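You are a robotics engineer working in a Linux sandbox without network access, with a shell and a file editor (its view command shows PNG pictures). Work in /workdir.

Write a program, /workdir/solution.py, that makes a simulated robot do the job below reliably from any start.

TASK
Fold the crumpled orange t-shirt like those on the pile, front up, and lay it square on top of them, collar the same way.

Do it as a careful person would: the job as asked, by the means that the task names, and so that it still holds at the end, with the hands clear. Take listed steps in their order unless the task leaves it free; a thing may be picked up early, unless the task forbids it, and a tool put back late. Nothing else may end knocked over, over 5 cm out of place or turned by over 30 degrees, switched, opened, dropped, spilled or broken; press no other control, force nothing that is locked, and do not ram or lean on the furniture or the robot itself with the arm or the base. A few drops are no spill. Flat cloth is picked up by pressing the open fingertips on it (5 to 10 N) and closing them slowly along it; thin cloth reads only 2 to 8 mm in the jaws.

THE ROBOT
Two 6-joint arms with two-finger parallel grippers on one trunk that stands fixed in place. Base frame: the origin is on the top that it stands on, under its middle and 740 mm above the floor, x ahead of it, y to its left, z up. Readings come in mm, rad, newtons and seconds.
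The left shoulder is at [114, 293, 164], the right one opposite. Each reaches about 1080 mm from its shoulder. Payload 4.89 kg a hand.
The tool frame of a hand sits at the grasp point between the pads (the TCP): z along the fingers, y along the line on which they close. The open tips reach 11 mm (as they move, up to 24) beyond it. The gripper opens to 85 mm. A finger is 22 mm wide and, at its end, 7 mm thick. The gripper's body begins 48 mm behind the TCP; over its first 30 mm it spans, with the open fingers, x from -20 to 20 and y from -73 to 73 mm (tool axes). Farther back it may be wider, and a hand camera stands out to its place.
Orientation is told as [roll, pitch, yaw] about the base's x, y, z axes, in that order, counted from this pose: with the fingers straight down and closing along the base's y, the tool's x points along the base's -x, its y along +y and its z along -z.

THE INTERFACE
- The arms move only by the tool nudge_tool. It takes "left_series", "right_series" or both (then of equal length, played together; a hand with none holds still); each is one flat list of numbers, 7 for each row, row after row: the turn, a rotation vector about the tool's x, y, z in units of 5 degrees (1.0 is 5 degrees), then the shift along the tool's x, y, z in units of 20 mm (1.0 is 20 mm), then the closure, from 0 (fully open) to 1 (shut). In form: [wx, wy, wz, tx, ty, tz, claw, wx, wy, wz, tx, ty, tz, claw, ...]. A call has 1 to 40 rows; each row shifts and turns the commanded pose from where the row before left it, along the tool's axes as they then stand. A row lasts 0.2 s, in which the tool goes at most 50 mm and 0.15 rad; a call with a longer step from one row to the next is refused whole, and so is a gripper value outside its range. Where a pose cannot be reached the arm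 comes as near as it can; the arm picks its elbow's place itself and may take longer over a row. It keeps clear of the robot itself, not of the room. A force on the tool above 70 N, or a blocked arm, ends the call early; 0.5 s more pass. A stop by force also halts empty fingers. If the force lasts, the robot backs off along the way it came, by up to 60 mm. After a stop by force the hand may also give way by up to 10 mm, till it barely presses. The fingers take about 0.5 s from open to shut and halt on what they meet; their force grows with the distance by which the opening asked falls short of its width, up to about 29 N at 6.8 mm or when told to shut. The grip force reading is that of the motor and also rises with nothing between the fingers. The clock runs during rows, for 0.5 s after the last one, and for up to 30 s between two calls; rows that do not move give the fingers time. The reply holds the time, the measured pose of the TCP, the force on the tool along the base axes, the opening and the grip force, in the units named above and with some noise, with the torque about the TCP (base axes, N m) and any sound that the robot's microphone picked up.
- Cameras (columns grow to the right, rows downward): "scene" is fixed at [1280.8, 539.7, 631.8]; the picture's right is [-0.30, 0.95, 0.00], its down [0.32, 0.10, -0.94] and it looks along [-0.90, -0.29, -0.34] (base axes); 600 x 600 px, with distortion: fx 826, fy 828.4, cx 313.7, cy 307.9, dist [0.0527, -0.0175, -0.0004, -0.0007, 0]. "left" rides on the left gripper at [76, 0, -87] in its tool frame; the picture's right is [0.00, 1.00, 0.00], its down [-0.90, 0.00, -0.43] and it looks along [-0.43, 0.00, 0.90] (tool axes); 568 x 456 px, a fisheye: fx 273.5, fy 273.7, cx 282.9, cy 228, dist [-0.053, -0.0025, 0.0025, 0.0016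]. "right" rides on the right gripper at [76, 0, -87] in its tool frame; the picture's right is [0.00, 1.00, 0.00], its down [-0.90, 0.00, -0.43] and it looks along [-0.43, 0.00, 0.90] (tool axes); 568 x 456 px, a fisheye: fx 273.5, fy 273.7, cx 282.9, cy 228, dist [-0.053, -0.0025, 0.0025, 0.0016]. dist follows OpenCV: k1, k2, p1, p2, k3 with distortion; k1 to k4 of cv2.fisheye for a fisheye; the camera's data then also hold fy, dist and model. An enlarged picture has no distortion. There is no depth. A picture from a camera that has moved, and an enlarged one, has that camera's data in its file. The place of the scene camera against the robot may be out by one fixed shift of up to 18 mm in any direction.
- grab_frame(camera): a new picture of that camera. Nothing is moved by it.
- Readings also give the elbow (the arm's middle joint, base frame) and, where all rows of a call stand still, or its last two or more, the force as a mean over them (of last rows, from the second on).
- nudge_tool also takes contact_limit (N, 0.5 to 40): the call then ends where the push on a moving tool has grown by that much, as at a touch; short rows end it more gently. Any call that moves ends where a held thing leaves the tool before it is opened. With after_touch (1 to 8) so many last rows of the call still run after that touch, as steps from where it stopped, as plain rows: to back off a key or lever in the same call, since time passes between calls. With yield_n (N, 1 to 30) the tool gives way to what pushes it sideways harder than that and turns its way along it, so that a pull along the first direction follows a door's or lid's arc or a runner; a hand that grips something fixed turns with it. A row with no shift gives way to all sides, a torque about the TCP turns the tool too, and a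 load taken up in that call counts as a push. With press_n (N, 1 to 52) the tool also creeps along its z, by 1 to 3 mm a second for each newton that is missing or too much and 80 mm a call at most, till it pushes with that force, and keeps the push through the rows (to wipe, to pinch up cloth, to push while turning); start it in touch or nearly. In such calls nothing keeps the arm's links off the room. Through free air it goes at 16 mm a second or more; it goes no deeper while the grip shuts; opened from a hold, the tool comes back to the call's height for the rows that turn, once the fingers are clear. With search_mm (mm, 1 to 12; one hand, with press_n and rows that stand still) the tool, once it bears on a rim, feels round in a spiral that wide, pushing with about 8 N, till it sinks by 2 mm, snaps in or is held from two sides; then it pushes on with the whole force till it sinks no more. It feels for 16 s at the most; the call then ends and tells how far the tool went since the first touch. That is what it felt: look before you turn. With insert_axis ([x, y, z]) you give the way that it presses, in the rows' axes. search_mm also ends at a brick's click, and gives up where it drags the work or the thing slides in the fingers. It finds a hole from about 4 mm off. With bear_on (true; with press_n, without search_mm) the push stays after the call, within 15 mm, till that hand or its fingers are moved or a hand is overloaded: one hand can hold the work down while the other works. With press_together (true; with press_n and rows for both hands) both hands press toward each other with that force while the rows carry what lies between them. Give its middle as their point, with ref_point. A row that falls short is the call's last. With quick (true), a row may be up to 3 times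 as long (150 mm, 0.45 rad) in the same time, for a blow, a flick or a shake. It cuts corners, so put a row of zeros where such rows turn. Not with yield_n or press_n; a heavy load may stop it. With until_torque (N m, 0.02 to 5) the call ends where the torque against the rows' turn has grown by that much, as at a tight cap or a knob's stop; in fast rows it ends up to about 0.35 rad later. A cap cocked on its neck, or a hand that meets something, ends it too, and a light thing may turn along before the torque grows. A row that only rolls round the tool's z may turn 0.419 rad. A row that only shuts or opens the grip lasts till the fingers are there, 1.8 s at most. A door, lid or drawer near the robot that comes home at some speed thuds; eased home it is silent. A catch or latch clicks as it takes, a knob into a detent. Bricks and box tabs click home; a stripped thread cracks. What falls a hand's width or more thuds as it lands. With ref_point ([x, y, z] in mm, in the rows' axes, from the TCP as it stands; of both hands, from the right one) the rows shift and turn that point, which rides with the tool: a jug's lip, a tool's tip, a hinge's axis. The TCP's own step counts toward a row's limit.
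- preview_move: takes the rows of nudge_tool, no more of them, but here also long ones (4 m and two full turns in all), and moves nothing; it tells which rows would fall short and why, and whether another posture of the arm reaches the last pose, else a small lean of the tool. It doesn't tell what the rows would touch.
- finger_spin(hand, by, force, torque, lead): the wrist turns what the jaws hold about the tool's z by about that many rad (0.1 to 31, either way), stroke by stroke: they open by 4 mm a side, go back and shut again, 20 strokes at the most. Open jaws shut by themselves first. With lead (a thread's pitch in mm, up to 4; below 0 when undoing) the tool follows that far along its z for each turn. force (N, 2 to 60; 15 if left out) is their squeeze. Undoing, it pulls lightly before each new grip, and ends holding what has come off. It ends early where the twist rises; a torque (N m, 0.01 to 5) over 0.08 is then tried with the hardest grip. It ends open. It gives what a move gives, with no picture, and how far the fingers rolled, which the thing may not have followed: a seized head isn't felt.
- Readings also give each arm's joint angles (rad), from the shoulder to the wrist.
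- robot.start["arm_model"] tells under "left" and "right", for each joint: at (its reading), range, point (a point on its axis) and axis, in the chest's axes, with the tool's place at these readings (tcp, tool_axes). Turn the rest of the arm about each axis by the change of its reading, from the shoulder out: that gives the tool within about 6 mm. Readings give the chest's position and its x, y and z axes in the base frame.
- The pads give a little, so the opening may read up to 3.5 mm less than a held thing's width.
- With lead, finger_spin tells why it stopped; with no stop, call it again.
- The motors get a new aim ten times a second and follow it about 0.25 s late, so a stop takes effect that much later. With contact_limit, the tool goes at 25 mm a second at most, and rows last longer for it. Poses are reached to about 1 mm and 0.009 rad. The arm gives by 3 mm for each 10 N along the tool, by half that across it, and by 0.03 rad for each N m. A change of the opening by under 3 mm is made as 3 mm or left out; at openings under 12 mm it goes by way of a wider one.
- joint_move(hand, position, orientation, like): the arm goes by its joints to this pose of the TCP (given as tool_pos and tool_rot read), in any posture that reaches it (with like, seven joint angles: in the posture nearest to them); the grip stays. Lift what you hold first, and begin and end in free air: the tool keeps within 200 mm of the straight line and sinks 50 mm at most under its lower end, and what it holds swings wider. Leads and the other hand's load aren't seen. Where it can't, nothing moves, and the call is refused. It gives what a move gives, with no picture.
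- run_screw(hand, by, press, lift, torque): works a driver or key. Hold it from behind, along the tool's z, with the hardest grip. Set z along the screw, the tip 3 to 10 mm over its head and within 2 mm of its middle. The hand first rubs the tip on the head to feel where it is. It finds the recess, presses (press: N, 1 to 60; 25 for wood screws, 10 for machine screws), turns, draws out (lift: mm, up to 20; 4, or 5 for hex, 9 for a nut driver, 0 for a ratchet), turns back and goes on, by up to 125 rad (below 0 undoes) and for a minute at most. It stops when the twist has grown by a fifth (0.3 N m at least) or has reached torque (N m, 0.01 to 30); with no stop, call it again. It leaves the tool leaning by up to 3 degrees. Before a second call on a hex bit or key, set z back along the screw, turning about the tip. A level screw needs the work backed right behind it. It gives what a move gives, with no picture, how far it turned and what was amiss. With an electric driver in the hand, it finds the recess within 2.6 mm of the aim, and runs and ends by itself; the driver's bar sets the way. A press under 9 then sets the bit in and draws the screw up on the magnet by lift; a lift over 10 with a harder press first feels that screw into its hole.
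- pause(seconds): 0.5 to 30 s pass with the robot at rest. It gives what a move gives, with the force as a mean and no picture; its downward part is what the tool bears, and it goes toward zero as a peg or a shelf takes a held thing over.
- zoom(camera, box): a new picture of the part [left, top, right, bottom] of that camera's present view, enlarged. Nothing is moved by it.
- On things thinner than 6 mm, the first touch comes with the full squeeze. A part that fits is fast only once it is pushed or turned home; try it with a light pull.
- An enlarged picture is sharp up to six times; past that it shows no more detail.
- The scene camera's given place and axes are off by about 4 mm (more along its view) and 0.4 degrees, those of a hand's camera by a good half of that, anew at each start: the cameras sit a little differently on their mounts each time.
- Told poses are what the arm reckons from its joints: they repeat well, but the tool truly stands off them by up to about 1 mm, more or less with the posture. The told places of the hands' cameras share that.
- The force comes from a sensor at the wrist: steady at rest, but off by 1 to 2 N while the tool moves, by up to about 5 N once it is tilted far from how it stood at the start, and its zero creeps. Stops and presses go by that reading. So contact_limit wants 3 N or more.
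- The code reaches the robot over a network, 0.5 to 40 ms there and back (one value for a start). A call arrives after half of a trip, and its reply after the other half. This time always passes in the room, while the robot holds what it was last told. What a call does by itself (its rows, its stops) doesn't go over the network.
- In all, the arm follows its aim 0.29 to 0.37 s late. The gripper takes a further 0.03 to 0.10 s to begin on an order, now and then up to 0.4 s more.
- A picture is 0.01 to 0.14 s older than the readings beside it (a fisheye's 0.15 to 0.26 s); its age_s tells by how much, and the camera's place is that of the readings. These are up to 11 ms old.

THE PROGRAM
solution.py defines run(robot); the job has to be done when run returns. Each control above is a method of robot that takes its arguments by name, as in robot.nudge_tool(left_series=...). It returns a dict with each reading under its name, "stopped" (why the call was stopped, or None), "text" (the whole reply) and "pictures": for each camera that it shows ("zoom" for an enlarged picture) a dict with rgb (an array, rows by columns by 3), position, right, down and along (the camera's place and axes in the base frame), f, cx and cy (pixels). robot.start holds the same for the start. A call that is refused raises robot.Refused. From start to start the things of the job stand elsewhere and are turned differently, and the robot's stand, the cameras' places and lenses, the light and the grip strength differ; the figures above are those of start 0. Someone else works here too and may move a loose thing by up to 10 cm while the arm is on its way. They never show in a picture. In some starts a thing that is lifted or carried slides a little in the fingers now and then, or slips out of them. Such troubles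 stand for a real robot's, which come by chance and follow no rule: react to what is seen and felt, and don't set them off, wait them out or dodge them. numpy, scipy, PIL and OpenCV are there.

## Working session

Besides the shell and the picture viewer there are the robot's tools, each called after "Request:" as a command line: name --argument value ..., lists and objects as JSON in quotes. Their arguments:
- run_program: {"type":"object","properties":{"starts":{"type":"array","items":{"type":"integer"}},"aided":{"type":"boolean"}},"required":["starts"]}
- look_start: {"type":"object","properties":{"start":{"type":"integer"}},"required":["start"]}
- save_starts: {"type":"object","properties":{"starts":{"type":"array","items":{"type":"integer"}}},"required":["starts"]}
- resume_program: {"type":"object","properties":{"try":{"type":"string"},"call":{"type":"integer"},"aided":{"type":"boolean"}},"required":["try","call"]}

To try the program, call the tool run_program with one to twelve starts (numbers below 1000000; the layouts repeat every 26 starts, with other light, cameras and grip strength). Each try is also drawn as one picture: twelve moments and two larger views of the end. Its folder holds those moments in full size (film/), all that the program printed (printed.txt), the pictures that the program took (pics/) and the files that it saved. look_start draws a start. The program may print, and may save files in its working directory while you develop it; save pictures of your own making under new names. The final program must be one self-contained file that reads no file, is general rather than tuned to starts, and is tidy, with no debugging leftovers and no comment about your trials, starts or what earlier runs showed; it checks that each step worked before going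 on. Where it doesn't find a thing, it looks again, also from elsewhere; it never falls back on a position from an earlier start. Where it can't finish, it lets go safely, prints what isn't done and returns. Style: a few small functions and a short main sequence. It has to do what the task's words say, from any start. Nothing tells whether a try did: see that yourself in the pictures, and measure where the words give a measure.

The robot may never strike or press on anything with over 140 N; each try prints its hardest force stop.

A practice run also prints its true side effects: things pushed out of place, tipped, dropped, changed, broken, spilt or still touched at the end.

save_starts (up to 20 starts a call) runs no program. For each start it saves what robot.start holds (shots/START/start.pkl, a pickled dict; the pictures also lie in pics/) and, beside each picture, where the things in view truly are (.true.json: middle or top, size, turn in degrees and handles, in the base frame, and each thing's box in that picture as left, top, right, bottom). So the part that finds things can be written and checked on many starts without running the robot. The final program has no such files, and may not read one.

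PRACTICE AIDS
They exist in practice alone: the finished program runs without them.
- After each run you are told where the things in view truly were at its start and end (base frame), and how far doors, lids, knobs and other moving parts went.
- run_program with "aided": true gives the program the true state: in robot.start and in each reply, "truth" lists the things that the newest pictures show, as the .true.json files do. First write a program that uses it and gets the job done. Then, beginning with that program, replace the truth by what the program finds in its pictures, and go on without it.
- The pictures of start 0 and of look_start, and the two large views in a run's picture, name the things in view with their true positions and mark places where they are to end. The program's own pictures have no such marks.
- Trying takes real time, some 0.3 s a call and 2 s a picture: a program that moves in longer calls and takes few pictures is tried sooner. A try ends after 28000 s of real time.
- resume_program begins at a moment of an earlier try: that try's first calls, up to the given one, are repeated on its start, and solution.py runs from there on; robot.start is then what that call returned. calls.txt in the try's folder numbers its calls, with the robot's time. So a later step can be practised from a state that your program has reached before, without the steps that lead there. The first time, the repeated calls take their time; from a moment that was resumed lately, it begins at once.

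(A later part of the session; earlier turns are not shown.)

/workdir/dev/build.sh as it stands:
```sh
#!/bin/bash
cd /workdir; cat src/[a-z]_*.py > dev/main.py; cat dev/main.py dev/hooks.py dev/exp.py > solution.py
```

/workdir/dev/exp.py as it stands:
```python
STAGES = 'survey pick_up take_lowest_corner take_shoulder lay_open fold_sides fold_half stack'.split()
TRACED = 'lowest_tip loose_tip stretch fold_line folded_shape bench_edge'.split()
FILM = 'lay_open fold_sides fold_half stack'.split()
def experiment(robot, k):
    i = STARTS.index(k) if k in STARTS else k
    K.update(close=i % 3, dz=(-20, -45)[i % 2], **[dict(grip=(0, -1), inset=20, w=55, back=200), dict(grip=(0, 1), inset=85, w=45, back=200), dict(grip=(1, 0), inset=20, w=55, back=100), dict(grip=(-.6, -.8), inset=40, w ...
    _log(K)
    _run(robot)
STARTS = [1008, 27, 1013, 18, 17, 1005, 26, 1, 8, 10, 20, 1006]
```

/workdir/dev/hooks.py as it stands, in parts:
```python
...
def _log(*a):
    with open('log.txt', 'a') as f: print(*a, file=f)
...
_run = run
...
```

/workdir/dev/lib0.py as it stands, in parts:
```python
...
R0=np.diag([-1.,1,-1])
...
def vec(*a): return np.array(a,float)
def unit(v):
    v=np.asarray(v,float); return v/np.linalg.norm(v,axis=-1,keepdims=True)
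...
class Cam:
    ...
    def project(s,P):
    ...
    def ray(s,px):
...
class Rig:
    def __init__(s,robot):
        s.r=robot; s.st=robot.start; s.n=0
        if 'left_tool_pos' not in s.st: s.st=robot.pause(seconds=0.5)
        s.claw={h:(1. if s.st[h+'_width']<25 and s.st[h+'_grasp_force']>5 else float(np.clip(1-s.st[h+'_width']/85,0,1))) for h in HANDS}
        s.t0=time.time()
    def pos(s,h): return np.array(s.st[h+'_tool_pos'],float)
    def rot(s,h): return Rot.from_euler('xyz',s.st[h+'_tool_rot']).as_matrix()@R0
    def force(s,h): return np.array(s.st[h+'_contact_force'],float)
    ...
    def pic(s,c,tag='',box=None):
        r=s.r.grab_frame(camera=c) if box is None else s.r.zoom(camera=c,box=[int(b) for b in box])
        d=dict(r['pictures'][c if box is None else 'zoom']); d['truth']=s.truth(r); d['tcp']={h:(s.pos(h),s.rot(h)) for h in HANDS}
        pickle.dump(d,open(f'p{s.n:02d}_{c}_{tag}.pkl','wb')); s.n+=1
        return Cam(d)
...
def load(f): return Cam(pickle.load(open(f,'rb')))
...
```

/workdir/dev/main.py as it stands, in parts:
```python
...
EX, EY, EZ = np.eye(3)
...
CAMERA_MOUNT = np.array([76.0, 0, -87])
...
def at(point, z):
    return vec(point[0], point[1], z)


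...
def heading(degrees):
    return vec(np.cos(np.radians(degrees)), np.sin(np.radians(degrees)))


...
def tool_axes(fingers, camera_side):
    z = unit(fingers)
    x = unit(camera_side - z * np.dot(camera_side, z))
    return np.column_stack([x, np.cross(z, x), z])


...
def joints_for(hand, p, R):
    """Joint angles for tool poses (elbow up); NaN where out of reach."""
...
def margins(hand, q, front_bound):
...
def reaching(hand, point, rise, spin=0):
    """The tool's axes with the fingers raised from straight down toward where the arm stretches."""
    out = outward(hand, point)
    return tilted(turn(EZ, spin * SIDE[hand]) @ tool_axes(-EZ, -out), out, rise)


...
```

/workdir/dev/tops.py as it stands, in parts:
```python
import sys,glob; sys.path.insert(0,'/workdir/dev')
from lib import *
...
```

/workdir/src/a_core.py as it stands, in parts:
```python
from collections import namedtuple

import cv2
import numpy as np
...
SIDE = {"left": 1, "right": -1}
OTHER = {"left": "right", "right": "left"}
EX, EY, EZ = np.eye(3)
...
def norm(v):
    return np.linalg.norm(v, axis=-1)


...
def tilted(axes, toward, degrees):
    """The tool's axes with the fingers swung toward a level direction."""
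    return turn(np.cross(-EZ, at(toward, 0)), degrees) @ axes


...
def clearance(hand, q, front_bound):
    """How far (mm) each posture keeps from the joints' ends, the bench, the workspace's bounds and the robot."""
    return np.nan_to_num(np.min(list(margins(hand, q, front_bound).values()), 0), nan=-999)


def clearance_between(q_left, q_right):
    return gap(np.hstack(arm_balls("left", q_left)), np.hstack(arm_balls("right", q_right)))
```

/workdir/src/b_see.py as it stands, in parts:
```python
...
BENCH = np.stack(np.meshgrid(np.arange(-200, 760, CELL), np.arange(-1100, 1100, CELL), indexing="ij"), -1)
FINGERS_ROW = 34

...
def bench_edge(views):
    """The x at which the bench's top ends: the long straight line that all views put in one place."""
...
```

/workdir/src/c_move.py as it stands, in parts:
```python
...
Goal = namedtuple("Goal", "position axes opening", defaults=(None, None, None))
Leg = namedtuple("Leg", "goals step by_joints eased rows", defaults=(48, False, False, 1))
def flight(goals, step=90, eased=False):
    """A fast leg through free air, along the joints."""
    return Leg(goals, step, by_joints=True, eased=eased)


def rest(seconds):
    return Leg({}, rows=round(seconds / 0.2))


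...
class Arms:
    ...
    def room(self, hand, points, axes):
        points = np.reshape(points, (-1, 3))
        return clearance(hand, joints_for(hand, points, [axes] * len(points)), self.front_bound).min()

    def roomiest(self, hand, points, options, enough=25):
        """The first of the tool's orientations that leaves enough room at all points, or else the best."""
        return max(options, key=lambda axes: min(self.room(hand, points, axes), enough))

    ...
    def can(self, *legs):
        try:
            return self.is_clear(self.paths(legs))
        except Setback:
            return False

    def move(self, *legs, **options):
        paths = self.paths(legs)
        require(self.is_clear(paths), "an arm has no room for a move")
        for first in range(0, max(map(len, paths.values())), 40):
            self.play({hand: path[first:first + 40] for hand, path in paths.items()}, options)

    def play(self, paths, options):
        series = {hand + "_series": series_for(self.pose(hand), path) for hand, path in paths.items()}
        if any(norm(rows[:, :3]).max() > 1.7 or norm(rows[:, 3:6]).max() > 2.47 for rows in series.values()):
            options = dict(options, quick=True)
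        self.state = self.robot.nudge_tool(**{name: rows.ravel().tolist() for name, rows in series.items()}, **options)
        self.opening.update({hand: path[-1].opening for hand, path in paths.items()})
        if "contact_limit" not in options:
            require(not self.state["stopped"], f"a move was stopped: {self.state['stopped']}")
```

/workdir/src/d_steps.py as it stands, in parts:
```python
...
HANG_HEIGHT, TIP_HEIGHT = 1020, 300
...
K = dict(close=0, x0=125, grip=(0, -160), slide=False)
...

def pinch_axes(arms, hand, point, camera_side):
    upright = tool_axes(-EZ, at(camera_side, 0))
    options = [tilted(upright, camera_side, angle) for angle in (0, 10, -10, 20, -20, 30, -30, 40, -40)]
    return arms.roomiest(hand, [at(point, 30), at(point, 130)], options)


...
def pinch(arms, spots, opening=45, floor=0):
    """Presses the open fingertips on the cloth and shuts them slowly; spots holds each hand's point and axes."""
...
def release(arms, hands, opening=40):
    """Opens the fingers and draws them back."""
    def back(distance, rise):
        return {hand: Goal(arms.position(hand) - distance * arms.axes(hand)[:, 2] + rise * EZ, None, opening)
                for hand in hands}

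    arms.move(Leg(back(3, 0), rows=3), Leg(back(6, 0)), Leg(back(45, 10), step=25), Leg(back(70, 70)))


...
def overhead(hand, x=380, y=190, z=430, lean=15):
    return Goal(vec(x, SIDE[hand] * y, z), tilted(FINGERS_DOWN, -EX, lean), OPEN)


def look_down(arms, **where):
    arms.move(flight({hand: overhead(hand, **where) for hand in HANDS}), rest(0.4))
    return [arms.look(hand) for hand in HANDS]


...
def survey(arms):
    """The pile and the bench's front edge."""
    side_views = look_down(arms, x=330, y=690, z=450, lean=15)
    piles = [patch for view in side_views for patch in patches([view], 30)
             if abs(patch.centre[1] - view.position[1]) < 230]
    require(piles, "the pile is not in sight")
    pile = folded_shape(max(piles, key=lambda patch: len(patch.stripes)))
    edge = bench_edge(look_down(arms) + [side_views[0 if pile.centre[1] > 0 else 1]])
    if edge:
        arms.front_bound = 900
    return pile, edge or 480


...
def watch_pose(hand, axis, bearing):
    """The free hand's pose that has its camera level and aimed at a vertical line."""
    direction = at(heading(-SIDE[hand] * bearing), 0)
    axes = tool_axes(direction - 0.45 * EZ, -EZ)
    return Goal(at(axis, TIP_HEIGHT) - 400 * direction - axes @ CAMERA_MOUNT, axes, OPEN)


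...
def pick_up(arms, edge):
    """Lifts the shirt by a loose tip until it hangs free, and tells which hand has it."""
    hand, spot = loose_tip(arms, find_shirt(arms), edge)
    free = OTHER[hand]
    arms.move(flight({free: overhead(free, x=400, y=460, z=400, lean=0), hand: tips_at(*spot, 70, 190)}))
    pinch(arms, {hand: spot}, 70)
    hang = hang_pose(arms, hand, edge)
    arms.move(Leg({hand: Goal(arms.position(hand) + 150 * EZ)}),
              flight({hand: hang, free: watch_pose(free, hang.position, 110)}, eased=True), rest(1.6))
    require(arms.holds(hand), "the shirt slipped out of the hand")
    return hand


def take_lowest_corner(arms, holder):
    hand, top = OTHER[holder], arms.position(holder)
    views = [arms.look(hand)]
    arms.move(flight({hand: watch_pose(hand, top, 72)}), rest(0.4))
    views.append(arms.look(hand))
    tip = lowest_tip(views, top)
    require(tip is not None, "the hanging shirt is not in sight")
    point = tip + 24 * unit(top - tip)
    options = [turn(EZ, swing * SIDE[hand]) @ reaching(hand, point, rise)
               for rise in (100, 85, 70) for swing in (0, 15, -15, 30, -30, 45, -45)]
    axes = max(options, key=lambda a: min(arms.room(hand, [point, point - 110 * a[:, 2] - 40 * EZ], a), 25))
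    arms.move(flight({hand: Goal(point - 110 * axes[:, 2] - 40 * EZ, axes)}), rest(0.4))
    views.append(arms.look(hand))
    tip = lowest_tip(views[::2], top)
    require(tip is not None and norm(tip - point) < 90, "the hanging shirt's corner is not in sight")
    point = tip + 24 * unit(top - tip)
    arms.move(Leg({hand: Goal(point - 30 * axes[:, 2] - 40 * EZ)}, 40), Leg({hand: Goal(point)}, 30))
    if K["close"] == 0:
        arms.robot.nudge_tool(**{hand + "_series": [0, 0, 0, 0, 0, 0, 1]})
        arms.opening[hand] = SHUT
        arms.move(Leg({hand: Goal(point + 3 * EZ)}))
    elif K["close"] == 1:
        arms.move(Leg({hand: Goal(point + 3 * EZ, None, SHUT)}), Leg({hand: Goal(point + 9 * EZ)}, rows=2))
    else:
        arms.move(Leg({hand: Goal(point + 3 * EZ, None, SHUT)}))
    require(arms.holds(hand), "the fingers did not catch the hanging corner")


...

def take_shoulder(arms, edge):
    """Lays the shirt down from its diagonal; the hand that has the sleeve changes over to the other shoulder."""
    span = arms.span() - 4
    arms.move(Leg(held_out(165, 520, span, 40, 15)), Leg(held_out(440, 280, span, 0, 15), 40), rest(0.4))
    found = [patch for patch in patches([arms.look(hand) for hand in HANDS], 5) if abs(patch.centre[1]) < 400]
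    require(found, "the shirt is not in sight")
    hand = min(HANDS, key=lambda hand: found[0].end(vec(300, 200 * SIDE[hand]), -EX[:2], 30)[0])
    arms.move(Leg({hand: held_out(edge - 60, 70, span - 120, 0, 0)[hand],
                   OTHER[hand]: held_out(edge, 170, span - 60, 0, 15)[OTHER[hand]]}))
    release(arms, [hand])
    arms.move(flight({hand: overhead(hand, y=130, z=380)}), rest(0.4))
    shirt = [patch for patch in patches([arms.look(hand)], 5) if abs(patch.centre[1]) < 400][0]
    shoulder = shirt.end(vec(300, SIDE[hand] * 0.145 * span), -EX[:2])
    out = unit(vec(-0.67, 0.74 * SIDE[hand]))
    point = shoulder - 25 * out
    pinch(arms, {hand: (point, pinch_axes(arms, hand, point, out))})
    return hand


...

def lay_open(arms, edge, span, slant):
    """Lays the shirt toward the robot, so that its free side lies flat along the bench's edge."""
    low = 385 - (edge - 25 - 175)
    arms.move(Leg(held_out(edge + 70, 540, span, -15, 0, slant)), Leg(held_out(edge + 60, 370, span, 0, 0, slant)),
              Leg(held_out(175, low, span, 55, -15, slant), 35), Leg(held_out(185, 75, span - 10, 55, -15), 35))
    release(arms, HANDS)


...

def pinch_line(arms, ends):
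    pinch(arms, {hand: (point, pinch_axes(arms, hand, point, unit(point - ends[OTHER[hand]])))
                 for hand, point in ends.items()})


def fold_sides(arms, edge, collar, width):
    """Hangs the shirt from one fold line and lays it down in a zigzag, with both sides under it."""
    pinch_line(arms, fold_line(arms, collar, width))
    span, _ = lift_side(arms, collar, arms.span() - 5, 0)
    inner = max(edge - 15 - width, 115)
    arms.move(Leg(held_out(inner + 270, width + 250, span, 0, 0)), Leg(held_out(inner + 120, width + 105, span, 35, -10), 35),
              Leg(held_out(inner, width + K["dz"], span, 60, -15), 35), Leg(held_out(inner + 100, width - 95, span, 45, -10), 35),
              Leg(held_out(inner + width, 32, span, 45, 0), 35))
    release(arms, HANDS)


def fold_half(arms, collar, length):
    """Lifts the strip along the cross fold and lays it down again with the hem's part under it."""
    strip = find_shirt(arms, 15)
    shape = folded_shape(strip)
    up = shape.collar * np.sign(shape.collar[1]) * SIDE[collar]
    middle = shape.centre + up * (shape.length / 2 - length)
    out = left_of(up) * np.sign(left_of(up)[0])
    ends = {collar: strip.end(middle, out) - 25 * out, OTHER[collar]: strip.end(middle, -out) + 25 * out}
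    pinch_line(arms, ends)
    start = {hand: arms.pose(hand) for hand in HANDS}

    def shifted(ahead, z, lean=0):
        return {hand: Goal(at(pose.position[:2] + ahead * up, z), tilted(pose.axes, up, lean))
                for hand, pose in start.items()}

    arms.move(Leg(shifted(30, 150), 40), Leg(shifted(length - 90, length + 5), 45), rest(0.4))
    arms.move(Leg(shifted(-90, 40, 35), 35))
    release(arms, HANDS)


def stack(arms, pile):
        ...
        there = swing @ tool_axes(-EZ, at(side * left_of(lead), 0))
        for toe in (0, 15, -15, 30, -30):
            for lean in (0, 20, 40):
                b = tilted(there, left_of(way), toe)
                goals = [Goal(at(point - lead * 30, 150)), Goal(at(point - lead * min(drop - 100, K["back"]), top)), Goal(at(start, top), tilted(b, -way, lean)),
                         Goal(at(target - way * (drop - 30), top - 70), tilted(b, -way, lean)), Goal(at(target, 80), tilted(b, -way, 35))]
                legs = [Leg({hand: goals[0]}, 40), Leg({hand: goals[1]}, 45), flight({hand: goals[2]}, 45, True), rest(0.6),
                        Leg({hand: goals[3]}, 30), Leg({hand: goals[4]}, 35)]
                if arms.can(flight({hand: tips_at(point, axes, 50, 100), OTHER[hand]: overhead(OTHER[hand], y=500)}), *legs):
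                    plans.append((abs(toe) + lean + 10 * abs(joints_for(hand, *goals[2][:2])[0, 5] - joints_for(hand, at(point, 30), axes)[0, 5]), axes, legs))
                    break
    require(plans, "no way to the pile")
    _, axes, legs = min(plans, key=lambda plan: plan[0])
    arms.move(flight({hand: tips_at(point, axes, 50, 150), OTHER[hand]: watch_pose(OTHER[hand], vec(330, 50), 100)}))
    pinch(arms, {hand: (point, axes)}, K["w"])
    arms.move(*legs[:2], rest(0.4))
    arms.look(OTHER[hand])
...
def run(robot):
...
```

```bash
cd /workdir && cat > dev/fake.py <<'E'
"""kinematic stand-in with crude pictures, for checking that the program's moves pass the guards"""
import sys,os,pickle,json,importlib; sys.path.insert(0,'/workdir/dev'); sys.path.insert(0,'/workdir')
import numpy as np, cv2
from scipy.spatial.transform import Rotation as Rot
from lib0 import Cam,unit,vec,R0
HANDS=('left','right'); norm=np.linalg.norm
def edge_of(k):
    k%=26; return 685 if k in(11,23) else 315 if k==4 else 365 if k==19 else 410 if k in(0,6,8,12,14,15,18,22,25) else 465
HALF=np.array([(0,20),(72,0),(195,50),(370,170),(285,290),(237,280),(237,690)],float); SH=np.vstack([HALF,HALF[:0:-1]*[-1,1]])
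def rect(u,a,b): return np.array([(-u,a),(u,a),(u,b),(-u,b)],float)
def stripes(u): return [rect(u,194,227),rect(u,249,282)]
class Fake:
    Refused=ValueError
    def __init__(s,k,S):
        j=k if os.path.exists(f'/workdir/shots/{k}') else k%26
        s.start=pickle.load(open(f'/workdir/shots/{j}/start.pkl','rb')); s.heap=json.load(open(f'/workdir/shots/{j}/pics/000_scene.true.json'))['things'][0]
        s.st=dict(s.start); s.st['text']=''; s.S=S; s.E=edge_of(k); s.rays={}; s.last=None; s.stage=None; s.opened=0
    def pose(s,h): return np.array(s.st[h+'_tool_pos']),Rot.from_euler('xyz',s.st[h+'_tool_rot']).as_matrix()@R0
    def sync(s):
        if s.stage!=s.S._spy.stage: s.stage=s.S._spy.stage; s.opened=0
    def nudge_tool(s,**a):
        s.sync(); st=s.st=dict(s.st); hs=[h for h in HANDS if h+'_series' in a]; rows={h:np.reshape(a[h+'_series'],(-1,7)) for h in hs}; n=len(rows[hs[0]]); assert n<=40
        lim=(150,.45) if a.get('quick') else (50,.15)
        for i in range(n):
            if 'contact_limit' in a and len(hs)==2 and norm(s.pose('left')[0]-s.pose('right')[0])>{'take_lowest_corner':785}.get(s.stage,630): break
            for h in hs:
                p,R=s.pose(h); r=rows[h][i]
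                assert norm(r[3:6])*20<=lim[0] and norm(np.radians(r[:3]*5))<=lim[1] and 0<=r[6]<=1,r
                p=p+R@r[3:6]*20; R=R@Rot.from_rotvec(np.radians(r[:3]*5)).as_matrix()
                if st[h+'_width']==4 and r[6]<.9: s.opened+=1
                st[h+'_tool_pos']=p; st[h+'_tool_rot']=Rot.from_matrix(R@R0).as_euler('xyz'); st[h+'_width']=round(max(4,85*(1-r[6])),1)
        st['time']=round(st['time']+n*.2+.6,1)
        return st
    def pause(s,seconds): s.st['time']+=seconds; return s.st
    def shapes(s):
        E=min(s.E,480); out=[]
        def put(poly,st,o,d,z): d=unit(d); A=np.array([[-d[1],d[0]],d]); out.append((poly@A+o,[x@A+o for x in st],z))
        if s.E<600: put(rect(140,0,355),stripes(141),vec(s.E-378,724),vec(1,.02),38)
        else: put(rect(140,0,355),stripes(141),vec(311,-654),vec(-1,.02),38)
        g=s.stage
        if g in('survey','pick_up') and max(s.pose(h)[0][2] for h in HANDS)<800: out.append((np.array(s.heap['corners'])[:,:2],[],5))
        if g=='take_shoulder': put(SH,stripes(145),vec(300,-230),vec(.745,.668),5)
        if g in('fold_sides','lay_open'): put(np.maximum(SH,[-20,-99]) if 0 else np.minimum(SH,[20,999]),[np.minimum(x,[-30,999]) for x in stripes(145)],vec(E-262,-360),vec(0,1),5)
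        if g=='fold_half' and not s.opened: put(rect(141,0,690),stripes(142),vec(E-156,-360),vec(0.01,1),15)
        elif g in('fold_half','stack') and not (g=='stack' and s.opened): put(rect(141,0,360),stripes(142),vec(E-156,-300),vec(0.01,1),20)
        return out
    def grab_frame(s,camera):
        s.sync(); d=dict(s.start['pictures'][camera])
        if camera=='scene': return {'pictures':{camera:d}}
        p,R=s.pose(camera); d.update(position=p+R@vec(76,0,-87),right=R[:,1],down=R@unit([-.9,0,-.43]),along=R@unit([-.43,0,.9]))
        c=Cam(d)
        if camera not in s.rays: s.rays[camera]=c.ray(np.dstack(np.indices(d['rgb'].shape[:2])[::-1]))@c.A.T
        v=s.rays[camera]@c.A; im=np.zeros(v.shape,np.uint8)+150
        def on(z): return (c.p+v*((z-c.p[2])/np.minimum(v[...,2:],-1e-3)))[...,:2]
        if s.E<600: im[on(0)[...,0]<s.E]=180
        for poly,st,z in s.shapes():
            T=np.zeros((2400,2400),np.uint8); cv2.fillPoly(T,[(poly+1200).astype(np.int32)],1)
            for x in st: cv2.fillPoly(T,[(x+1200).astype(np.int32)],2)
            m=cv2.remap(T,np.clip(on(z)+1200,-5,3000).astype(np.float32),None,cv2.INTER_NEAREST); im[m==1]=(220,115,68); im[m==2]=210
        for h in HANDS:
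            q=s.pose(h)[0]
            if q[2]>800:
                for t in np.arange(0,400,6.):
                    P=q+vec(-70+t*.15,35-t*.05,-722+t); cv2.circle(im,tuple(c.project(P).astype(int).tolist()),int((4+min(t*.5,60))*273/norm(P-c.p)),(150,75,45),-1)
        d['rgb']=im; return {'pictures':{camera:d}}
if __name__=='__main__':
    import solution
    for k in sys.argv[1:]:
        importlib.reload(solution)
        d=f'/tmp/f_start{k}'; os.system(f'rm -rf {d}; mkdir -p {d}'); os.chdir(d); r=Fake(int(k),solution); solution.run(r)
        L=open('log.txt').read().split('\n'); print(k,r.E,r.stage,L[-2],*[l for l in L if '!!' in l or ('Error' in l)][-2:])
E
time python dev/fake.py 1008 27 1013 18 17 1005 26 1 8 10 20 1006 11 4 19; cat /tmp/f_start1008/log.txt | cut -c1-220
```

```text
1008 465 None END 0.0   !! an arm has no room for a move ('left', 'front', 30, '0/11', array([576.3, 502.2, 372. ]), array([-0.4,  0. ,  1.5,  1.5,  1.6, -0.4])) ('right', 'front', -24, '0/11', array([ 632.1, -288.5,  324. ]), array([0. , 0.2, 1.4, 1.6, 1.6, 0. ])) ('between', np.float64(445.84989662927387))
27 465 take_lowest_corner END 17.6   !! a place is out of reach
1013 410 take_lowest_corner END 17.6   !! a place is out of reach
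18 410 take_lowest_corner END 17.4   !! a place is out of reach
17 465 take_lowest_corner END 17.2   !! a place is out of reach
1005 465 take_lowest_corner END 17.6   !! a place is out of reach
26 410 None END 0.0   !! an arm has no room for a move ('left', 'fore', 58, '11/13', array([330., 690., 450.]), array([-1. , -0.2,  1.4,  1.1,  1.8, -1. ])) ('right', 'front', -6, '2/13', array([ 609.6, -273. ,  353.6]), array([0. , 0.2, 1.4, 1.5, 1.6, 0.1])) ('between', np.float64(417.0890627932557))
1 465 take_lowest_corner END 17.8   !! a place is out of reach
8 410 None END 0.0   !! an arm has no room for a move ('left', 'fore', 58, '11/13', array([330., 690., 450.]), array([-1. , -0.2,  1.4,  1.1,  1.8, -1. ])) ('right', 'front', -10, '2/13', array([ 614. , -262.3,  372.3]), array([0.1, 0.2, 1.3, 1.4, 1.6, 0.1])) ('between', np.float64(371.90331629873555))
10 465 take_lowest_corner END 17.2   !! a place is out of reach
20 465 take_lowest_corner END 17.8   !! a place is out of reach
1006 410 None END 0.0   !! an arm has no room for a move ('left', 'fore', 58, '11/13', array([330., 690., 450.]), array([-1. , -0.2,  1.4,  1.1,  1.8, -1. ])) ('right', 'front', -2, '2/13', array([ 605.5, -276.6,  378.1]), array([0. , 0.2, 1.3, 1.4, 1.6, 0. ])) ('between', np.float64(344.8211066253364))
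11 685 take_lowest_corner END 17.8   !! a place is out of reach
4 315 take_lowest_corner END 17.8   !! a place is out of reach
19 365 take_lowest_corner END 17.2   !! a place is out of reach
{'close': 0, 'x0': 125, 'grip': (0, -1), 'slide': False, 'dz': -20, 'inset': 20, 'w': 55, 'back': 200}
== survey
  !! an arm has no room for a move ('left', 'front', 30, '0/11', array([576.3, 502.2, 372. ]), array([-0.4,  0. ,  1.5,  1.5,  1.6, -0.4])) ('right', 'front', -24, '0/11', array([ 632.1, -288.5,  324. ]), array([0. , 0.2
ws = look_down(arms, x=330, y=690, z=450, lean=15)
  File "/workdir/solution.py", line 523, in look_down
    arms.move(flight({hand: overhead(hand, **where) for hand in HANDS}), rest(0.4))
    ~~~~~~~~~^^^^^^^^^^^^^^^^^^^^^^^^^^^^^^^^^^^^^^^^^^^^^^^^^^^^^^^^^^^^^^^^^^^^^^
  File "/workdir/solution.py", line 424, in move
    require(self.is_clear(paths), "an arm has no room for a move")
    ~~~~~~~^^^^^^^^^^^^^^^^^^^^^^^^^^^^^^^^^^^^^^^^^^^^^^^^^^^^^^^
  File "/workdir/solution.py", line 819, in require
    _require(condition, trouble)
    ~~~~~~~~^^^^^^^^^^^^^^^^^^^^
  File "/workdir/solution.py", line 29, in require
    raise Setback(trouble)
solution.Setback: an arm has no room for a move

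END 0.0
real	0m8.654s
user	0m8.349s
sys	0m0.707s
```

```bash
cd /workdir && cat > /tmp/k.py <<'E'
import sys; sys.path.insert(0,'/workdir/dev')
from main import *
def worst(h,p,R,fb=660):
    m=margins(h,joints_for(h,p,R),fb); m={k:np.nan_to_num(v,nan=-999).min() for k,v in m.items()}; k=min(m,key=m.get); return k,round(m[k])
for ax in (300,225):
  for dist in (330,400):
    out=[]
    for b in range(70,160,10):
        d=at(heading(-b),0); A=tool_axes(d-.45*EZ,-EZ); out.append((b,)+worst('left',vec(ax,-120,300)-dist*d-A@CAMERA_MOUNT,A))
    print(ax,dist,out)
for x in (200,225,260,300):
    for z in (1020,850,720): 
        p=vec(x,-120,z); print(x,z,[worst('right',p,reaching('right',p,95,s)) for s in (150,-150)])
E
python /tmp/k.py | tr -d "'" | sed 's/, / /g'
```

```text
300 330 [(70 back -145) (80 back -93) (90 back -10) (100 joint 73) (110 joint 91) (120 front 92) (130 front 29) (140 front -25) (150 front -69)]
300 400 [(70 joint -999) (80 mast -11) (90 back 18) (100 table 98) (110 table 98) (120 front 57) (130 front -16) (140 front -79) (150 front -130)]
225 330 [(70 joint -999) (80 back -111) (90 back -80) (100 back 3) (110 joint 92) (120 table 98) (130 table 98) (140 front 50) (150 front 6)]
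225 400 [(70 joint -999) (80 joint -999) (90 back 8) (100 back 34) (110 table 98) (120 table 98) (130 front 59) (140 front -4) (150 front -55)]
200 1020 [(back 55) (back 55)]
200 850 [(back -32) (back -32)]
200 720 [(back -67) (back -67)]
225 1020 [(back 63) (back 63)]
225 850 [(back -28) (back -28)]
225 720 [(back -64) (back -64)]
260 1020 [(back 76) (back 76)]
260 850 [(back -19) (back -19)]
260 720 [(back -55) (back -55)]
300 1020 [(fore 83) (fore 83)]
300 850 [(back -3) (back -3)]
300 720 [(back -39) (back -39)]
```

```bash
cd /workdir && python - <<'E'
s=open('src/d_steps.py').read()
s=s.replace('at(axis, TIP_HEIGHT) - 400 * direction','at(axis, TIP_HEIGHT) - 350 * direction').replace('hang.position, 110)','hang.position, 126)').replace('top, 72)','top, 98)')
s=s.replace('''    side_views = look_down(arms, x=330''','''    arms.move(Leg({hand: overhead(hand) for hand in HANDS}, 80))
    views = look_down(arms)
    side_views = look_down(arms, x=330''').replace('bench_edge(look_down(arms) + [','bench_edge(views + [')
open('src/d_steps.py','w').write(s)
E
dev/build.sh; python dev/fake.py 1008 27 1013 18 17 1005 26 1 8 10 20 1006 11 4 19 | sed 's/array//g;s/np.float64//g'; cat /tmp/f_start1008/log.txt | cut -c1-220 | grep -v '^   '
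```

```text
1008 465 fold_sides END 75.6   !! an arm has no room for a move ('left', 'front', -24, '24/25', ([465. , 314.9,  32. ]), ([-0.1,  0.5,  1.8,  1.5,  1.6, -1.6])) ('right', 'front', -24, '24/25', ([ 465. , -314.9,   32. ]), ([-0.1,  0.5,  1.8,  1.5,  1.6, -1.6])) ('between', (388.7151183891349))
27 465 fold_sides END 74.6   !! an arm has no room for a move ('left', 'front', -24, '25/26', ([465. , 314.9,  32. ]), ([-0.1,  0.5,  1.8,  1.5,  1.6, -1.6])) ('right', 'front', -24, '25/26', ([ 465. , -314.9,   32. ]), ([-0.1,  0.5,  1.8,  1.5,  1.6, -1.6])) ('between', (388.7151183891349))
1013 410 fold_half END 83.8   !! an arm has no room for a move ('left', 'mast', 40, '10/14', ([154.6,   1.1,  85.9]), ([0.8, 0.2, 2.1, 1.7, 1.1, 0.6])) ('right', 'table', 64, '13/14', ([373. ,  -1.2,  26.3]), ([ 0.7,  0.4,  2.1,  2.4,  1.6, -2.5])) ('between', (-30.43924523017698))
18 410 fold_half END 85.0   !! an arm has no room for a move ('left', 'mast', 40, '10/14', ([154.6,   1.1,  85.9]), ([0.8, 0.2, 2.1, 1.7, 1.1, 0.6])) ('right', 'table', 64, '13/14', ([373. ,  -1.2,  26.3]), ([ 0.7,  0.4,  2.1,  2.4,  1.6, -2.5])) ('between', (-30.439245230177143))
17 465 fold_sides END 74.8   !! an arm has no room for a move ('left', 'front', -24, '24/25', ([465. , 314.9,  32. ]), ([-0.1,  0.5,  1.8,  1.5,  1.6, -1.6])) ('right', 'front', -24, '24/25', ([ 465. , -314.9,   32. ]), ([-0.1,  0.5,  1.8,  1.5,  1.6, -1.6])) ('between', (388.7151183891349))
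1005 465 fold_sides END 74.6   !! an arm has no room for a move ('left', 'front', -24, '25/26', ([465. , 314.9,  32. ]), ([-0.1,  0.5,  1.8,  1.5,  1.6, -1.6])) ('right', 'front', -24, '25/26', ([ 465. , -314.9,   32. ]), ([-0.1,  0.5,  1.8,  1.5,  1.6, -1.6])) ('between', (388.7151183891349))
26 410 fold_half END 85.0   !! an arm has no room for a move ('left', 'mast', 40, '10/14', ([154.6,   1.1,  85.9]), ([0.8, 0.2, 2.1, 1.7, 1.1, 0.6])) ('right', 'table', 64, '13/14', ([373. ,  -1.2,  26.3]), ([ 0.7,  0.4,  2.1,  2.4,  1.6, -2.5])) ('between', (-30.439245230177022))
1 465 fold_sides END 74.6   !! an arm has no room for a move ('left', 'front', -24, '25/26', ([465. , 314.9,  32. ]), ([-0.1,  0.5,  1.8,  1.5,  1.6, -1.6])) ('right', 'front', -24, '25/26', ([ 465. , -314.9,   32. ]), ([-0.1,  0.5,  1.8,  1.5,  1.6, -1.6])) ('between', (388.7151183891349))
8 410 fold_half END 83.6   !! an arm has no room for a move ('left', 'mast', 40, '10/14', ([154.6,   1.1,  85.9]), ([0.8, 0.2, 2.1, 1.7, 1.1, 0.6])) ('right', 'table', 64, '13/14', ([373. ,  -1.2,  26.3]), ([ 0.7,  0.4,  2.1,  2.4,  1.6, -2.5])) ('between', (-30.439245230177143))
10 465 fold_sides END 74.8   !! an arm has no room for a move ('left', 'front', -24, '25/26', ([465. , 314.9,  32. ]), ([-0.1,  0.5,  1.8,  1.5,  1.6, -1.6])) ('right', 'front', -24, '25/26', ([ 465. , -314.9,   32. ]), ([-0.1,  0.5,  1.8,  1.5,  1.6, -1.6])) ('between', (388.7151183891349))
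20 465 fold_sides END 75.2   !! an arm has no room for a move ('left', 'front', -24, '24/25', ([465. , 314.9,  32. ]), ([-0.1,  0.5,  1.8,  1.5,  1.6, -1.6])) ('right', 'front', -24, '24/25', ([ 465. , -314.9,   32. ]), ([-0.1,  0.5,  1.8,  1.5,  1.6, -1.6])) ('between', (388.7151183891349))
1006 410 fold_half END 83.8   !! an arm has no room for a move ('left', 'mast', 40, '10/14', ([154.6,   1.1,  85.9]), ([0.8, 0.2, 2.1, 1.7, 1.1, 0.6])) ('right', 'table', 64, '13/14', ([373. ,  -1.2,  26.3]), ([ 0.7,  0.4,  2.1,  2.4,  1.6, -2.5])) ('between', (-30.439245230177022))
11 685 fold_sides END 75.0   !! an arm has no room for a move ('left', 'front', -24, '25/26', ([465. , 314.8,  32. ]), ([-0.1,  0.5,  1.8,  1.5,  1.6, -1.6])) ('right', 'front', -24, '25/26', ([ 465. , -314.8,   32. ]), ([-0.1,  0.5,  1.8,  1.5,  1.6, -1.6])) ('between', (388.7240014266679))
4 315 take_lowest_corner END 18.8   !! an arm has no room for a move ('left', 'back', -10, '2/4', ([257.3, 117.1, 333.6]), ([-0.2, -0.7,  2.2,  0.9,  0.6, -2.3])) ('between', (452.3677857872931))
19 365 take_shoulder END 37.6   !! an arm has no room for a move ('right', 'back', -12, '7/8', ([ 304. , -333.8,  210. ]), ([-0.2, -0.7,  2.4,  1.7,  1.6, -1.8])) ('between', (320.784750808913))
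{'close': 0, 'x0': 125, 'grip': (0, -1), 'slide': False, 'dz': -20, 'inset': 20, 'w': 55, 'back': 200}
== survey
  #1 mv5 t=1.6 r=0 L[380 190 430] F[0. 0. 0.] w85.0 R[ 380 -190  430] F[0. 0. 0.] w85.0  
  #2 mv3 t=2.8 r=0 L[380 190 430] F[0. 0. 0.] w85.0 R[ 380 -190  430] F[0. 0. 0.] w85.0  
  #3 p00 left
  #4 p01 right
  #5 mv9 t=5.2 r=0 L[330 690 450] F[0. 0. 0.] w85.0 R[ 330 -690  450] F[0. 0. 0.] w85.0  
  #6 p02 left
  #7 p03 right
  folded_shape -> Rectangle(centre=([263.5, 728.4]), collar=([-1., -0.]), length=362.9, width=287.0)
  survey -> (Rectangle(centre=([263.5, 728.4]), collar=([-1., -0.]), length=362.9, width=287.0), 480)
== pick_up
  #8 mv9 t=7.6 r=1 L[380 190 430] F[0. 0. 0.] w85.0 R[ 380 -190  430] F[0. 0. 0.] w85.0  
  #9 p04 left
  #10 p05 right
  loose_tip -> ('right', (([365.2, -11.2]), ([[ 0.4, -0.9, 0. ], [-0.9, -0.4, 0. ], [ 0. , 0. , -1. ]])))
  #11 mv7 t=9.6 r=1 L[400 460 400] F[0. 0. 0.] w85.0 R[365 -11 205] F[0. 0. 0.] w70.0  
  #12 mv6 t=11.4 r=1 R[365 -11  20] F[0. 0. 0.] w70.0  
  #13 mv6 t=13.2 r=1 R[365 -11  25] F[0. 0. 0.] w4  
  #14 mv26 t=19.0 r=1 L[441  74 334] F[0. 0. 0.] w85.0 R[ 300 -120 1020] F[0. 0. 0.] w4  
  pick_up -> right
== take_lowest_corner
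  #15 p06 left
  #16 mv4 t=20.4 r=1 L[333 117 334] F[0. 0. 0.] w85.0  
  #17 p07 left
  lowest_tip -> [228.6 -86.3 296. ]
  #18 mv11 t=23.2 r=1 L[171   4 289] F[0. 0. 0.] w85.0  
  #19 p08 left
  lowest_tip -> [230.4 -84.8 296. ]
  #20 mv4 t=24.6 r=1 L[233 -86 320] F[0. 0. 0.] w85.0  
  #21 mv1 t=25.4 r=1 L[233 -86 320] F[0. 0. 0.] w4  
  #22 mv1 t=26.2 r=1 L[233 -86 323] F[0. 0. 0.] w4  
  #23 mv15 t=29.8 r=1 L[300 356 620] F[0. 0. 0.] w4 R[ 300 -356  620] F[0. 0. 0.] w4  
  #24 mv14 t=33.2 r=1 L[300 395 620] F[0. 0. 0.] w4 R[ 300 -395  620] F[0. 0. 0.] w4  
  stretch -> 789.7
== take_shoulder
  #25 mv16 t=37.0 r=1 L[440 393 280] F[0. 0. 0.] w4 R[ 440 -393  280] F[0. 0. 0.] w4  
  #26 p09 left
  #27 p10 right
  #28 mv5 t=38.6 r=1 L[480 363 170] F[0. 0. 0.] w4 R[ 420 -333   70] F[0. 0. 0.] w4  
  #29 mv8 t=40.8 r=1 R[ 420 -333  210] F[0. 0. 0.] w40.0  
  #30 mv7 t=42.8 r=1 R[ 380 -130  380] F[0. 0. 0.] w85.0  
  #31 p11 right
  #32 mv8 t=45.0 r=1 R[243 -95  26] F[0. 0. 0.] w45.0  
  #33 mv6 t=46.8 r=1 R[243 -95  25] F[0. 0. 0.] w4  
  take_shoulder -> right
  #34 mv12 t=49.8 r=1 L[330 277 655] F[0. 0. 0.] w4 R[ 330 -277  570] F[0. 0. 0.] w4  
  #35 mv19 t=54.2 r=1 L[330 312 660] F[0. 0. 0.] w4 R[ 330 -312  565] F[0. 0. 0.] w4  
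  stretch -> 631.0
== lay_open
  #36 mv26 t=60.0 r=1 L[185 309  75] F[0. 0. 0.] w4 R[ 185 -309   75] F[0. 0. 0.] w4  
  #37 p12 scene
  #38 mv8 t=62.2 r=1 L[240 291 184] F[0. 0. 0.] w40.0 R[ 240 -291  184] F[0. 0. 0.] w40.0  
== fold_sides
  #39 mv8 t=64.4 r=1 L[380 190 430] F[0. 0. 0.] w85.0 R[ 380 -190  430] F[0. 0. 0.] w85.0  
  #40 p13 left
  #41 p14 right
  fold_line -> {'right': ([ 345.7, -306. ]), 'left': ([341.3, 308. ])}
  #42 mv9 t=66.8 r=2 L[341 308  26] F[0. 0. 0.] w45.0 R[ 346 -306   26] F[0. 0. 0.] w45.0  
  #43 p15 scene
  #44 mv6 t=68.6 r=2 L[341 308  25] F[0. 0. 0.] w4 R[ 346 -306   25] F[0. 0. 0.] w4  
  #45 mv10 t=71.2 r=2 L[330 305 570] F[0. 0. 0.] w4 R[ 330 -305  570] F[0. 0. 0.] w4  
  #46 p16 scene
  #47 mv19 t=75.6 r=2 L[330 316 570] F[0. 0. 0.] w4 R[ 330 -316  570] F[0. 0. 0.] w4  
  #48 p17 scene
  stretch -> 632.7
  !! an arm has no room for a move ('left', 'front', -24, '24/25', array([465. , 314.9,  32. ]), array([-0.1,  0.5,  1.8,  1.5,  1.6, -1.6])) ('right', 'front', -24, '24/25', array([ 465. , -314.9,   32. ]), array([-0.1,
 -10), 35),
  File "/workdir/solution.py", line 424, in move
  File "/workdir/solution.py", line 821, in require
  File "/workdir/solution.py", line 29, in require
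solution.Setback: an arm has no room for a move

END 75.6
```

```bash
cd /workdir && python - <<'E'
s=open('src/d_steps.py').read()
s=s.replace('side_views = look_down(arms, x=330, y=690, z=450, lean=15)','side_views = look_down(arms, x=425, y=690, z=440, lean=20)')
s=s.replace('''def pinch_axes(arms, hand, point, camera_side):
    upright = tool_axes(-EZ, at(camera_side, 0))
    options = [tilted(upright, camera_side, angle) for angle in (0, 10, -10, 20, -20, 30, -30, 40, -40)]
    return arms.roomiest(hand, [at(point, 30), at(point, 130)], options)
''','''def pinch_options(camera_side):
    """The tool's axes that set both fingertips down alike, the most upright first."""
    upright = tool_axes(-EZ, at(camera_side, 0))
    return [tilted(upright, camera_side, angle) for angle in (0, 10, -10, 20, -20, 30, -30, 40, -40)]


def pinch_axes(arms, hand, point, camera_side):
    return arms.roomiest(hand, [at(point, 30), at(point, 130)], pinch_options(camera_side))
''')
s=s.replace('''    pinch(arms, {hand: (point, pinch_axes(arms, hand, point, unit(point - ends[OTHER[hand]])))
                 for hand, point in ends.items()})
''','''    def room(pair):
        joints = [joints_for(hand, [at(ends[hand], z) for z in (30, 130)], [axes] * 2) for hand, axes in zip(HANDS, pair)]
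        each = [clearance(hand, q, arms.front_bound) for hand, q in zip(HANDS, joints)]
        return min(np.min(each), np.nan_to_num(clearance_between(*joints)).min(), 28)

    options = [pinch_options(unit(ends[hand] - ends[OTHER[hand]])) for hand in HANDS]
    pairs = sorted(product(*options), key=lambda pair: pair[0][2, 2] + pair[1][2, 2])
    pinch(arms, {hand: (ends[hand], axes) for hand, axes in zip(HANDS, max(pairs, key=room))})
''')
s=s.replace('Leg(back(45, 10), step=25), Leg(back(70, 70)))','Leg(back(45, 10), step=25), Leg(back(60, 40)))')
open('src/d_steps.py','w').write(s)
s=open('src/a_core.py').read().replace('from collections import namedtuple\n','from collections import namedtuple\nfrom itertools import product\n'); open('src/a_core.py','w').write(s)
s=open('src/b_see.py').read().replace('FINGERS_ROW = 34','FINGERS_ROW = 38'); open('src/b_see.py','w').write(s)
E
dev/build.sh; python dev/fake.py 1008 27 1013 18 17 1005 26 1 8 10 20 1006 11  | sed 's/array//g;s/np.float64//g'
```

```text
1008 465 fold_half END 90.2   !! an arm has no room for a move ('left', 'mast', 65, '0/14', ([203.1,  -5.9,  58.2]), ([0.8, 0.2, 2.1, 2.1, 1.3, 0.8])) ('right', 'joint', -17, '11/14', ([ 433. , -272.3,  367. ]), ([ 0. , -0.1,  1.5,  1.1,  1.6, -3.1])) ('between', (39.42649885557718))
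27 465 fold_half END 89.4   !! an arm has no room for a move ('left', 'mast', 65, '0/14', ([203.1,  -5.9,  58.2]), ([0.8, 0.2, 2.1, 2.1, 1.3, 0.8])) ('right', 'joint', -17, '11/14', ([ 433. , -272.3,  367. ]), ([ 0. , -0.1,  1.5,  1.1,  1.6, -3.1])) ('between', (39.42649885557748))
1013 410 fold_half END 88.4   !! an arm has no room for a move ('left', 'mast', 42, '1/14', ([156.1, -14. ,  88.4]), ([0.8, 0.2, 2. , 1.7, 1.1, 0.6])) ('right', 'joint', -18, '11/14', ([ 382.1, -273.3,  367. ]), ([ 0. , -0.1,  1.5,  0.9,  1.6, -3.1])) ('between', (34.68831565548271))
18 410 fold_half END 89.6   !! an arm has no room for a move ('left', 'mast', 42, '1/14', ([156.1, -14. ,  88.4]), ([0.8, 0.2, 2. , 1.7, 1.1, 0.6])) ('right', 'joint', -18, '11/14', ([ 382.1, -273.3,  367. ]), ([ 0. , -0.1,  1.5,  0.9,  1.6, -3.1])) ('between', (34.68831565548268))
17 465 fold_half END 89.4   !! an arm has no room for a move ('left', 'mast', 65, '0/14', ([203.1,  -5.9,  58.2]), ([0.8, 0.2, 2.1, 2.1, 1.3, 0.8])) ('right', 'joint', -17, '11/14', ([ 433. , -272.3,  367. ]), ([ 0. , -0.1,  1.5,  1.1,  1.6, -3.1])) ('between', (39.42649885557718))
1005 465 fold_half END 89.4   !! an arm has no room for a move ('left', 'mast', 65, '0/14', ([203.1,  -5.9,  58.2]), ([0.8, 0.2, 2.1, 2.1, 1.3, 0.8])) ('right', 'joint', -17, '11/14', ([ 433. , -272.3,  367. ]), ([ 0. , -0.1,  1.5,  1.1,  1.6, -3.1])) ('between', (39.42649885557748))
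26 410 fold_half END 89.6   !! an arm has no room for a move ('left', 'mast', 42, '1/14', ([156.1, -14. ,  88.4]), ([0.8, 0.2, 2. , 1.7, 1.1, 0.6])) ('right', 'joint', -18, '11/14', ([ 382.1, -273.3,  367. ]), ([ 0. , -0.1,  1.5,  0.9,  1.6, -3.1])) ('between', (34.68831565548268))
1 465 fold_half END 89.4   !! an arm has no room for a move ('left', 'mast', 65, '0/14', ([203.1,  -5.9,  58.2]), ([0.8, 0.2, 2.1, 2.1, 1.3, 0.8])) ('right', 'joint', -17, '11/14', ([ 433. , -272.3,  367. ]), ([ 0. , -0.1,  1.5,  1.1,  1.6, -3.1])) ('between', (39.42649885557748))
8 410 fold_half END 88.2   !! an arm has no room for a move ('left', 'mast', 42, '1/14', ([156.1, -14. ,  88.4]), ([0.8, 0.2, 2. , 1.7, 1.1, 0.6])) ('right', 'joint', -18, '11/14', ([ 382.1, -273.3,  367. ]), ([ 0. , -0.1,  1.5,  0.9,  1.6, -3.1])) ('between', (34.68831565548271))
10 465 fold_half END 89.6   !! an arm has no room for a move ('left', 'mast', 65, '0/14', ([203.1,  -5.9,  58.2]), ([0.8, 0.2, 2.1, 2.1, 1.3, 0.8])) ('right', 'joint', -17, '11/14', ([ 433. , -272.3,  367. ]), ([ 0. , -0.1,  1.5,  1.1,  1.6, -3.1])) ('between', (39.42649885557748))
20 465 fold_half END 89.8   !! an arm has no room for a move ('left', 'mast', 65, '0/14', ([203.1,  -5.9,  58.2]), ([0.8, 0.2, 2.1, 2.1, 1.3, 0.8])) ('right', 'joint', -17, '11/14', ([ 433. , -272.3,  367. ]), ([ 0. , -0.1,  1.5,  1.1,  1.6, -3.1])) ('between', (39.42649885557718))
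1006 410 fold_half END 88.4   !! an arm has no room for a move ('left', 'mast', 42, '1/14', ([156.1, -14. ,  88.4]), ([0.8, 0.2, 2. , 1.7, 1.1, 0.6])) ('right', 'joint', -18, '11/14', ([ 382.1, -273.3,  367. ]), ([ 0. , -0.1,  1.5,  0.9,  1.6, -3.1])) ('between', (34.68831565548268))
11 685 fold_sides END 74.6   !! an arm has no room for a move ('left', 'front', -24, '25/26', ([465. , 314.8,  32. ]), ([-0.1,  0.5,  1.8,  1.5,  1.6, -1.6])) ('right', 'front', -24, '25/26', ([ 465. , -314.8,   32. ]), ([-0.1,  0.5,  1.8,  1.5,  1.6, -1.6])) ('between', (388.7240014266679))
```

```bash
cd /workdir && python - <<'E'
s=open('src/d_steps.py').read()
s=s.replace('def pinch_line(arms, ends):','def pinch_line(arms, ends, cameras=None):')
s=s.replace('pinch_options(unit(ends[hand] - ends[OTHER[hand]])) for','pinch_options(unit(ends[hand] - ends[OTHER[hand]]) if cameras is None else cameras) for')
s=s.replace('''    pinch_line(arms, ends)
    start''','''    pinch_line(arms, ends, -out)
    start''')
s=s.replace('''    arms.move(Leg(shifted(30, 150), 40), Leg(shifted(length - 90, length + 5), 45), rest(0.4))
    arms.move(Leg(shifted(-90, 40, 35), 35))
''','''    arms.move(Leg(shifted(30, 150), 40), Leg(shifted(K["ahead"], length + 10), 45), rest(0.4))
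    if K["turn"]:
        span = arms.span()

        def turned(x, z, lean):
            return {hand: Goal(vec(x, side * span / 2, z), tilted(tilted(tool_axes(-EZ, EY), -side * EY, 20), -EX, lean))
                    for hand, side in SIDE.items()}

        arms.move(Leg(turned(200, length + 40, 20), 30), Leg(turned(125, length + 30, 35), 30))
        arms.move(Leg(turned(125 + length - 25, 40, 35), 35))
    else:
        arms.move(Leg(shifted(K["ahead"] - length, 40, 35), 35))
''')
s=s.replace('''                if arms.can(flight(''','''                if K["slide"]:
                    legs = [Leg({hand: Goal(at(point + 20 * lead, 60))}, 20), Leg({hand: Goal(vec(345, 330, 60), tilted(b, -way, lean))}, 30),
                            Leg({hand: Goal(vec(345, 520, 100))}, 30), Leg({hand: Goal(vec(310, 650, 110))}, 30),
                            Leg({hand: Goal(at(target - 100 * way - 30 * EX[:2], 100))}, 30), Leg({hand: goals[4]}, 30)]
                if arms.can(flight(''')
open('src/d_steps.py','w').write(s)
E
cat > dev/exp.py <<'E'
STAGES = 'survey pick_up take_lowest_corner take_shoulder lay_open fold_sides fold_half stack'.split()
TRACED = 'lowest_tip loose_tip stretch fold_line folded_shape bench_edge'.split()
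FILM = 'take_shoulder lay_open fold_sides fold_half stack'.split()
T1 = dict(grip=(0, -1), inset=20, w=55, back=200); T4 = dict(grip=(0, 1), inset=85, w=45, back=200)
T6 = dict(grip=(-1, 0), inset=20, w=55, back=100); T3 = dict(grip=(-.6, -.8), inset=40, w=60, back=100); T5 = dict(T6, slide=True, turn=True)
PLAN = {1008: T1, 1013: T1, 1005: T1, 18: T4, 17: T4, 8: T4, 26: T3, 20: T3, 1006: T6, 10: dict(T6, turn=True), 27: T5, 1: T5}
def experiment(robot, k):
    i = list(PLAN).index(k)
    K.update(close=i % 3, dz=(-20, -45)[i % 2], ahead=(270, 170)[i // 2 % 2], turn=False); K.update(PLAN[k])
    _log(K)
    _run(robot)
E
dev/build.sh; python dev/fake.py 1008 1013 1005 18 17 8 26 20 1006 10 27 1  | sed 's/array//g;s/np.float64//g'
```

```text
1008 465 stack END 128.6
1013 410 stack END 128.0
1005 465 fold_half END 91.2   !! an arm has no room for a move ('left', 'upper', -17, '14/15', ([204.7, 193.6,  40. ]), ([-0.2, -0.3,  2.7,  1.9,  1.1, -0.4])) ('right', 'table', 36, '14/15', ([436.8, 191.7,  40. ]), ([0.9, 1.2, 0.5, 1. , 1.7, 1. ])) ('between', (53.17323712886417))
18 410 fold_half END 91.8   !! an arm has no room for a move ('left', 'upper', -38, '14/15', ([154.8, 193.1,  40. ]), ([-0.1, -0.3,  2.7,  1.7,  1.1, -0.5])) ('right', 'table', 36, '14/15', ([383.1, 190.7,  40. ]), ([0.9, 1.1, 0.7, 1.1, 1.6, 1. ])) ('between', (20.83214690710531))
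17 465 stack END 99.8   !! an arm has no room for a move ('left', 'fore', 83, '9/10', ([ 308.8, -215.1,  170.4]), ([ 1. ,  0.5,  1.4,  1.9,  1.6, -2.2])) ('right', 'fore', 88, '0/10', ([ 370.8, -192.1,  413.3]), ([ 0.2, -0.1,  1.5,  1. ,  1.4, -0. ])) ('between', (-43.1960574383331))
8 410 stack END 99.0   !! an arm has no room for a move ('left', 'fore', 83, '9/10', ([ 254.3, -215. ,  170.4]), ([ 1.1,  0.4,  1.5,  1.9,  1.6, -2.1])) ('right', 'fore', 88, '0/10', ([ 370.8, -192.1,  413.3]), ([ 0.2, -0.1,  1.5,  1. ,  1.4, -0. ])) ('between', (-18.23737211470064))
26 410 fold_half END 91.8   !! an arm has no room for a move ('left', 'upper', -38, '14/15', ([154.8, 193.1,  40. ]), ([-0.1, -0.3,  2.7,  1.7,  1.1, -0.5])) ('right', 'table', 36, '14/15', ([383.1, 190.7,  40. ]), ([0.9, 1.1, 0.7, 1.1, 1.6, 1. ])) ('between', (20.83214690710531))
20 465 fold_half END 92.0   !! an arm has no room for a move ('left', 'upper', -17, '14/15', ([204.7, 193.6,  40. ]), ([-0.2, -0.3,  2.7,  1.9,  1.1, -0.4])) ('right', 'table', 36, '14/15', ([436.8, 191.7,  40. ]), ([0.9, 1.2, 0.5, 1. , 1.7, 1. ])) ('between', (53.17323712886417))
1006 410 stack END 123.2   !! a place is out of reach   !! a place is out of reach
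10 465 stack END 126.8   !! a place is out of reach   !! a place is out of reach
27 465 stack END 121.8
1 465 stack END 121.6
```

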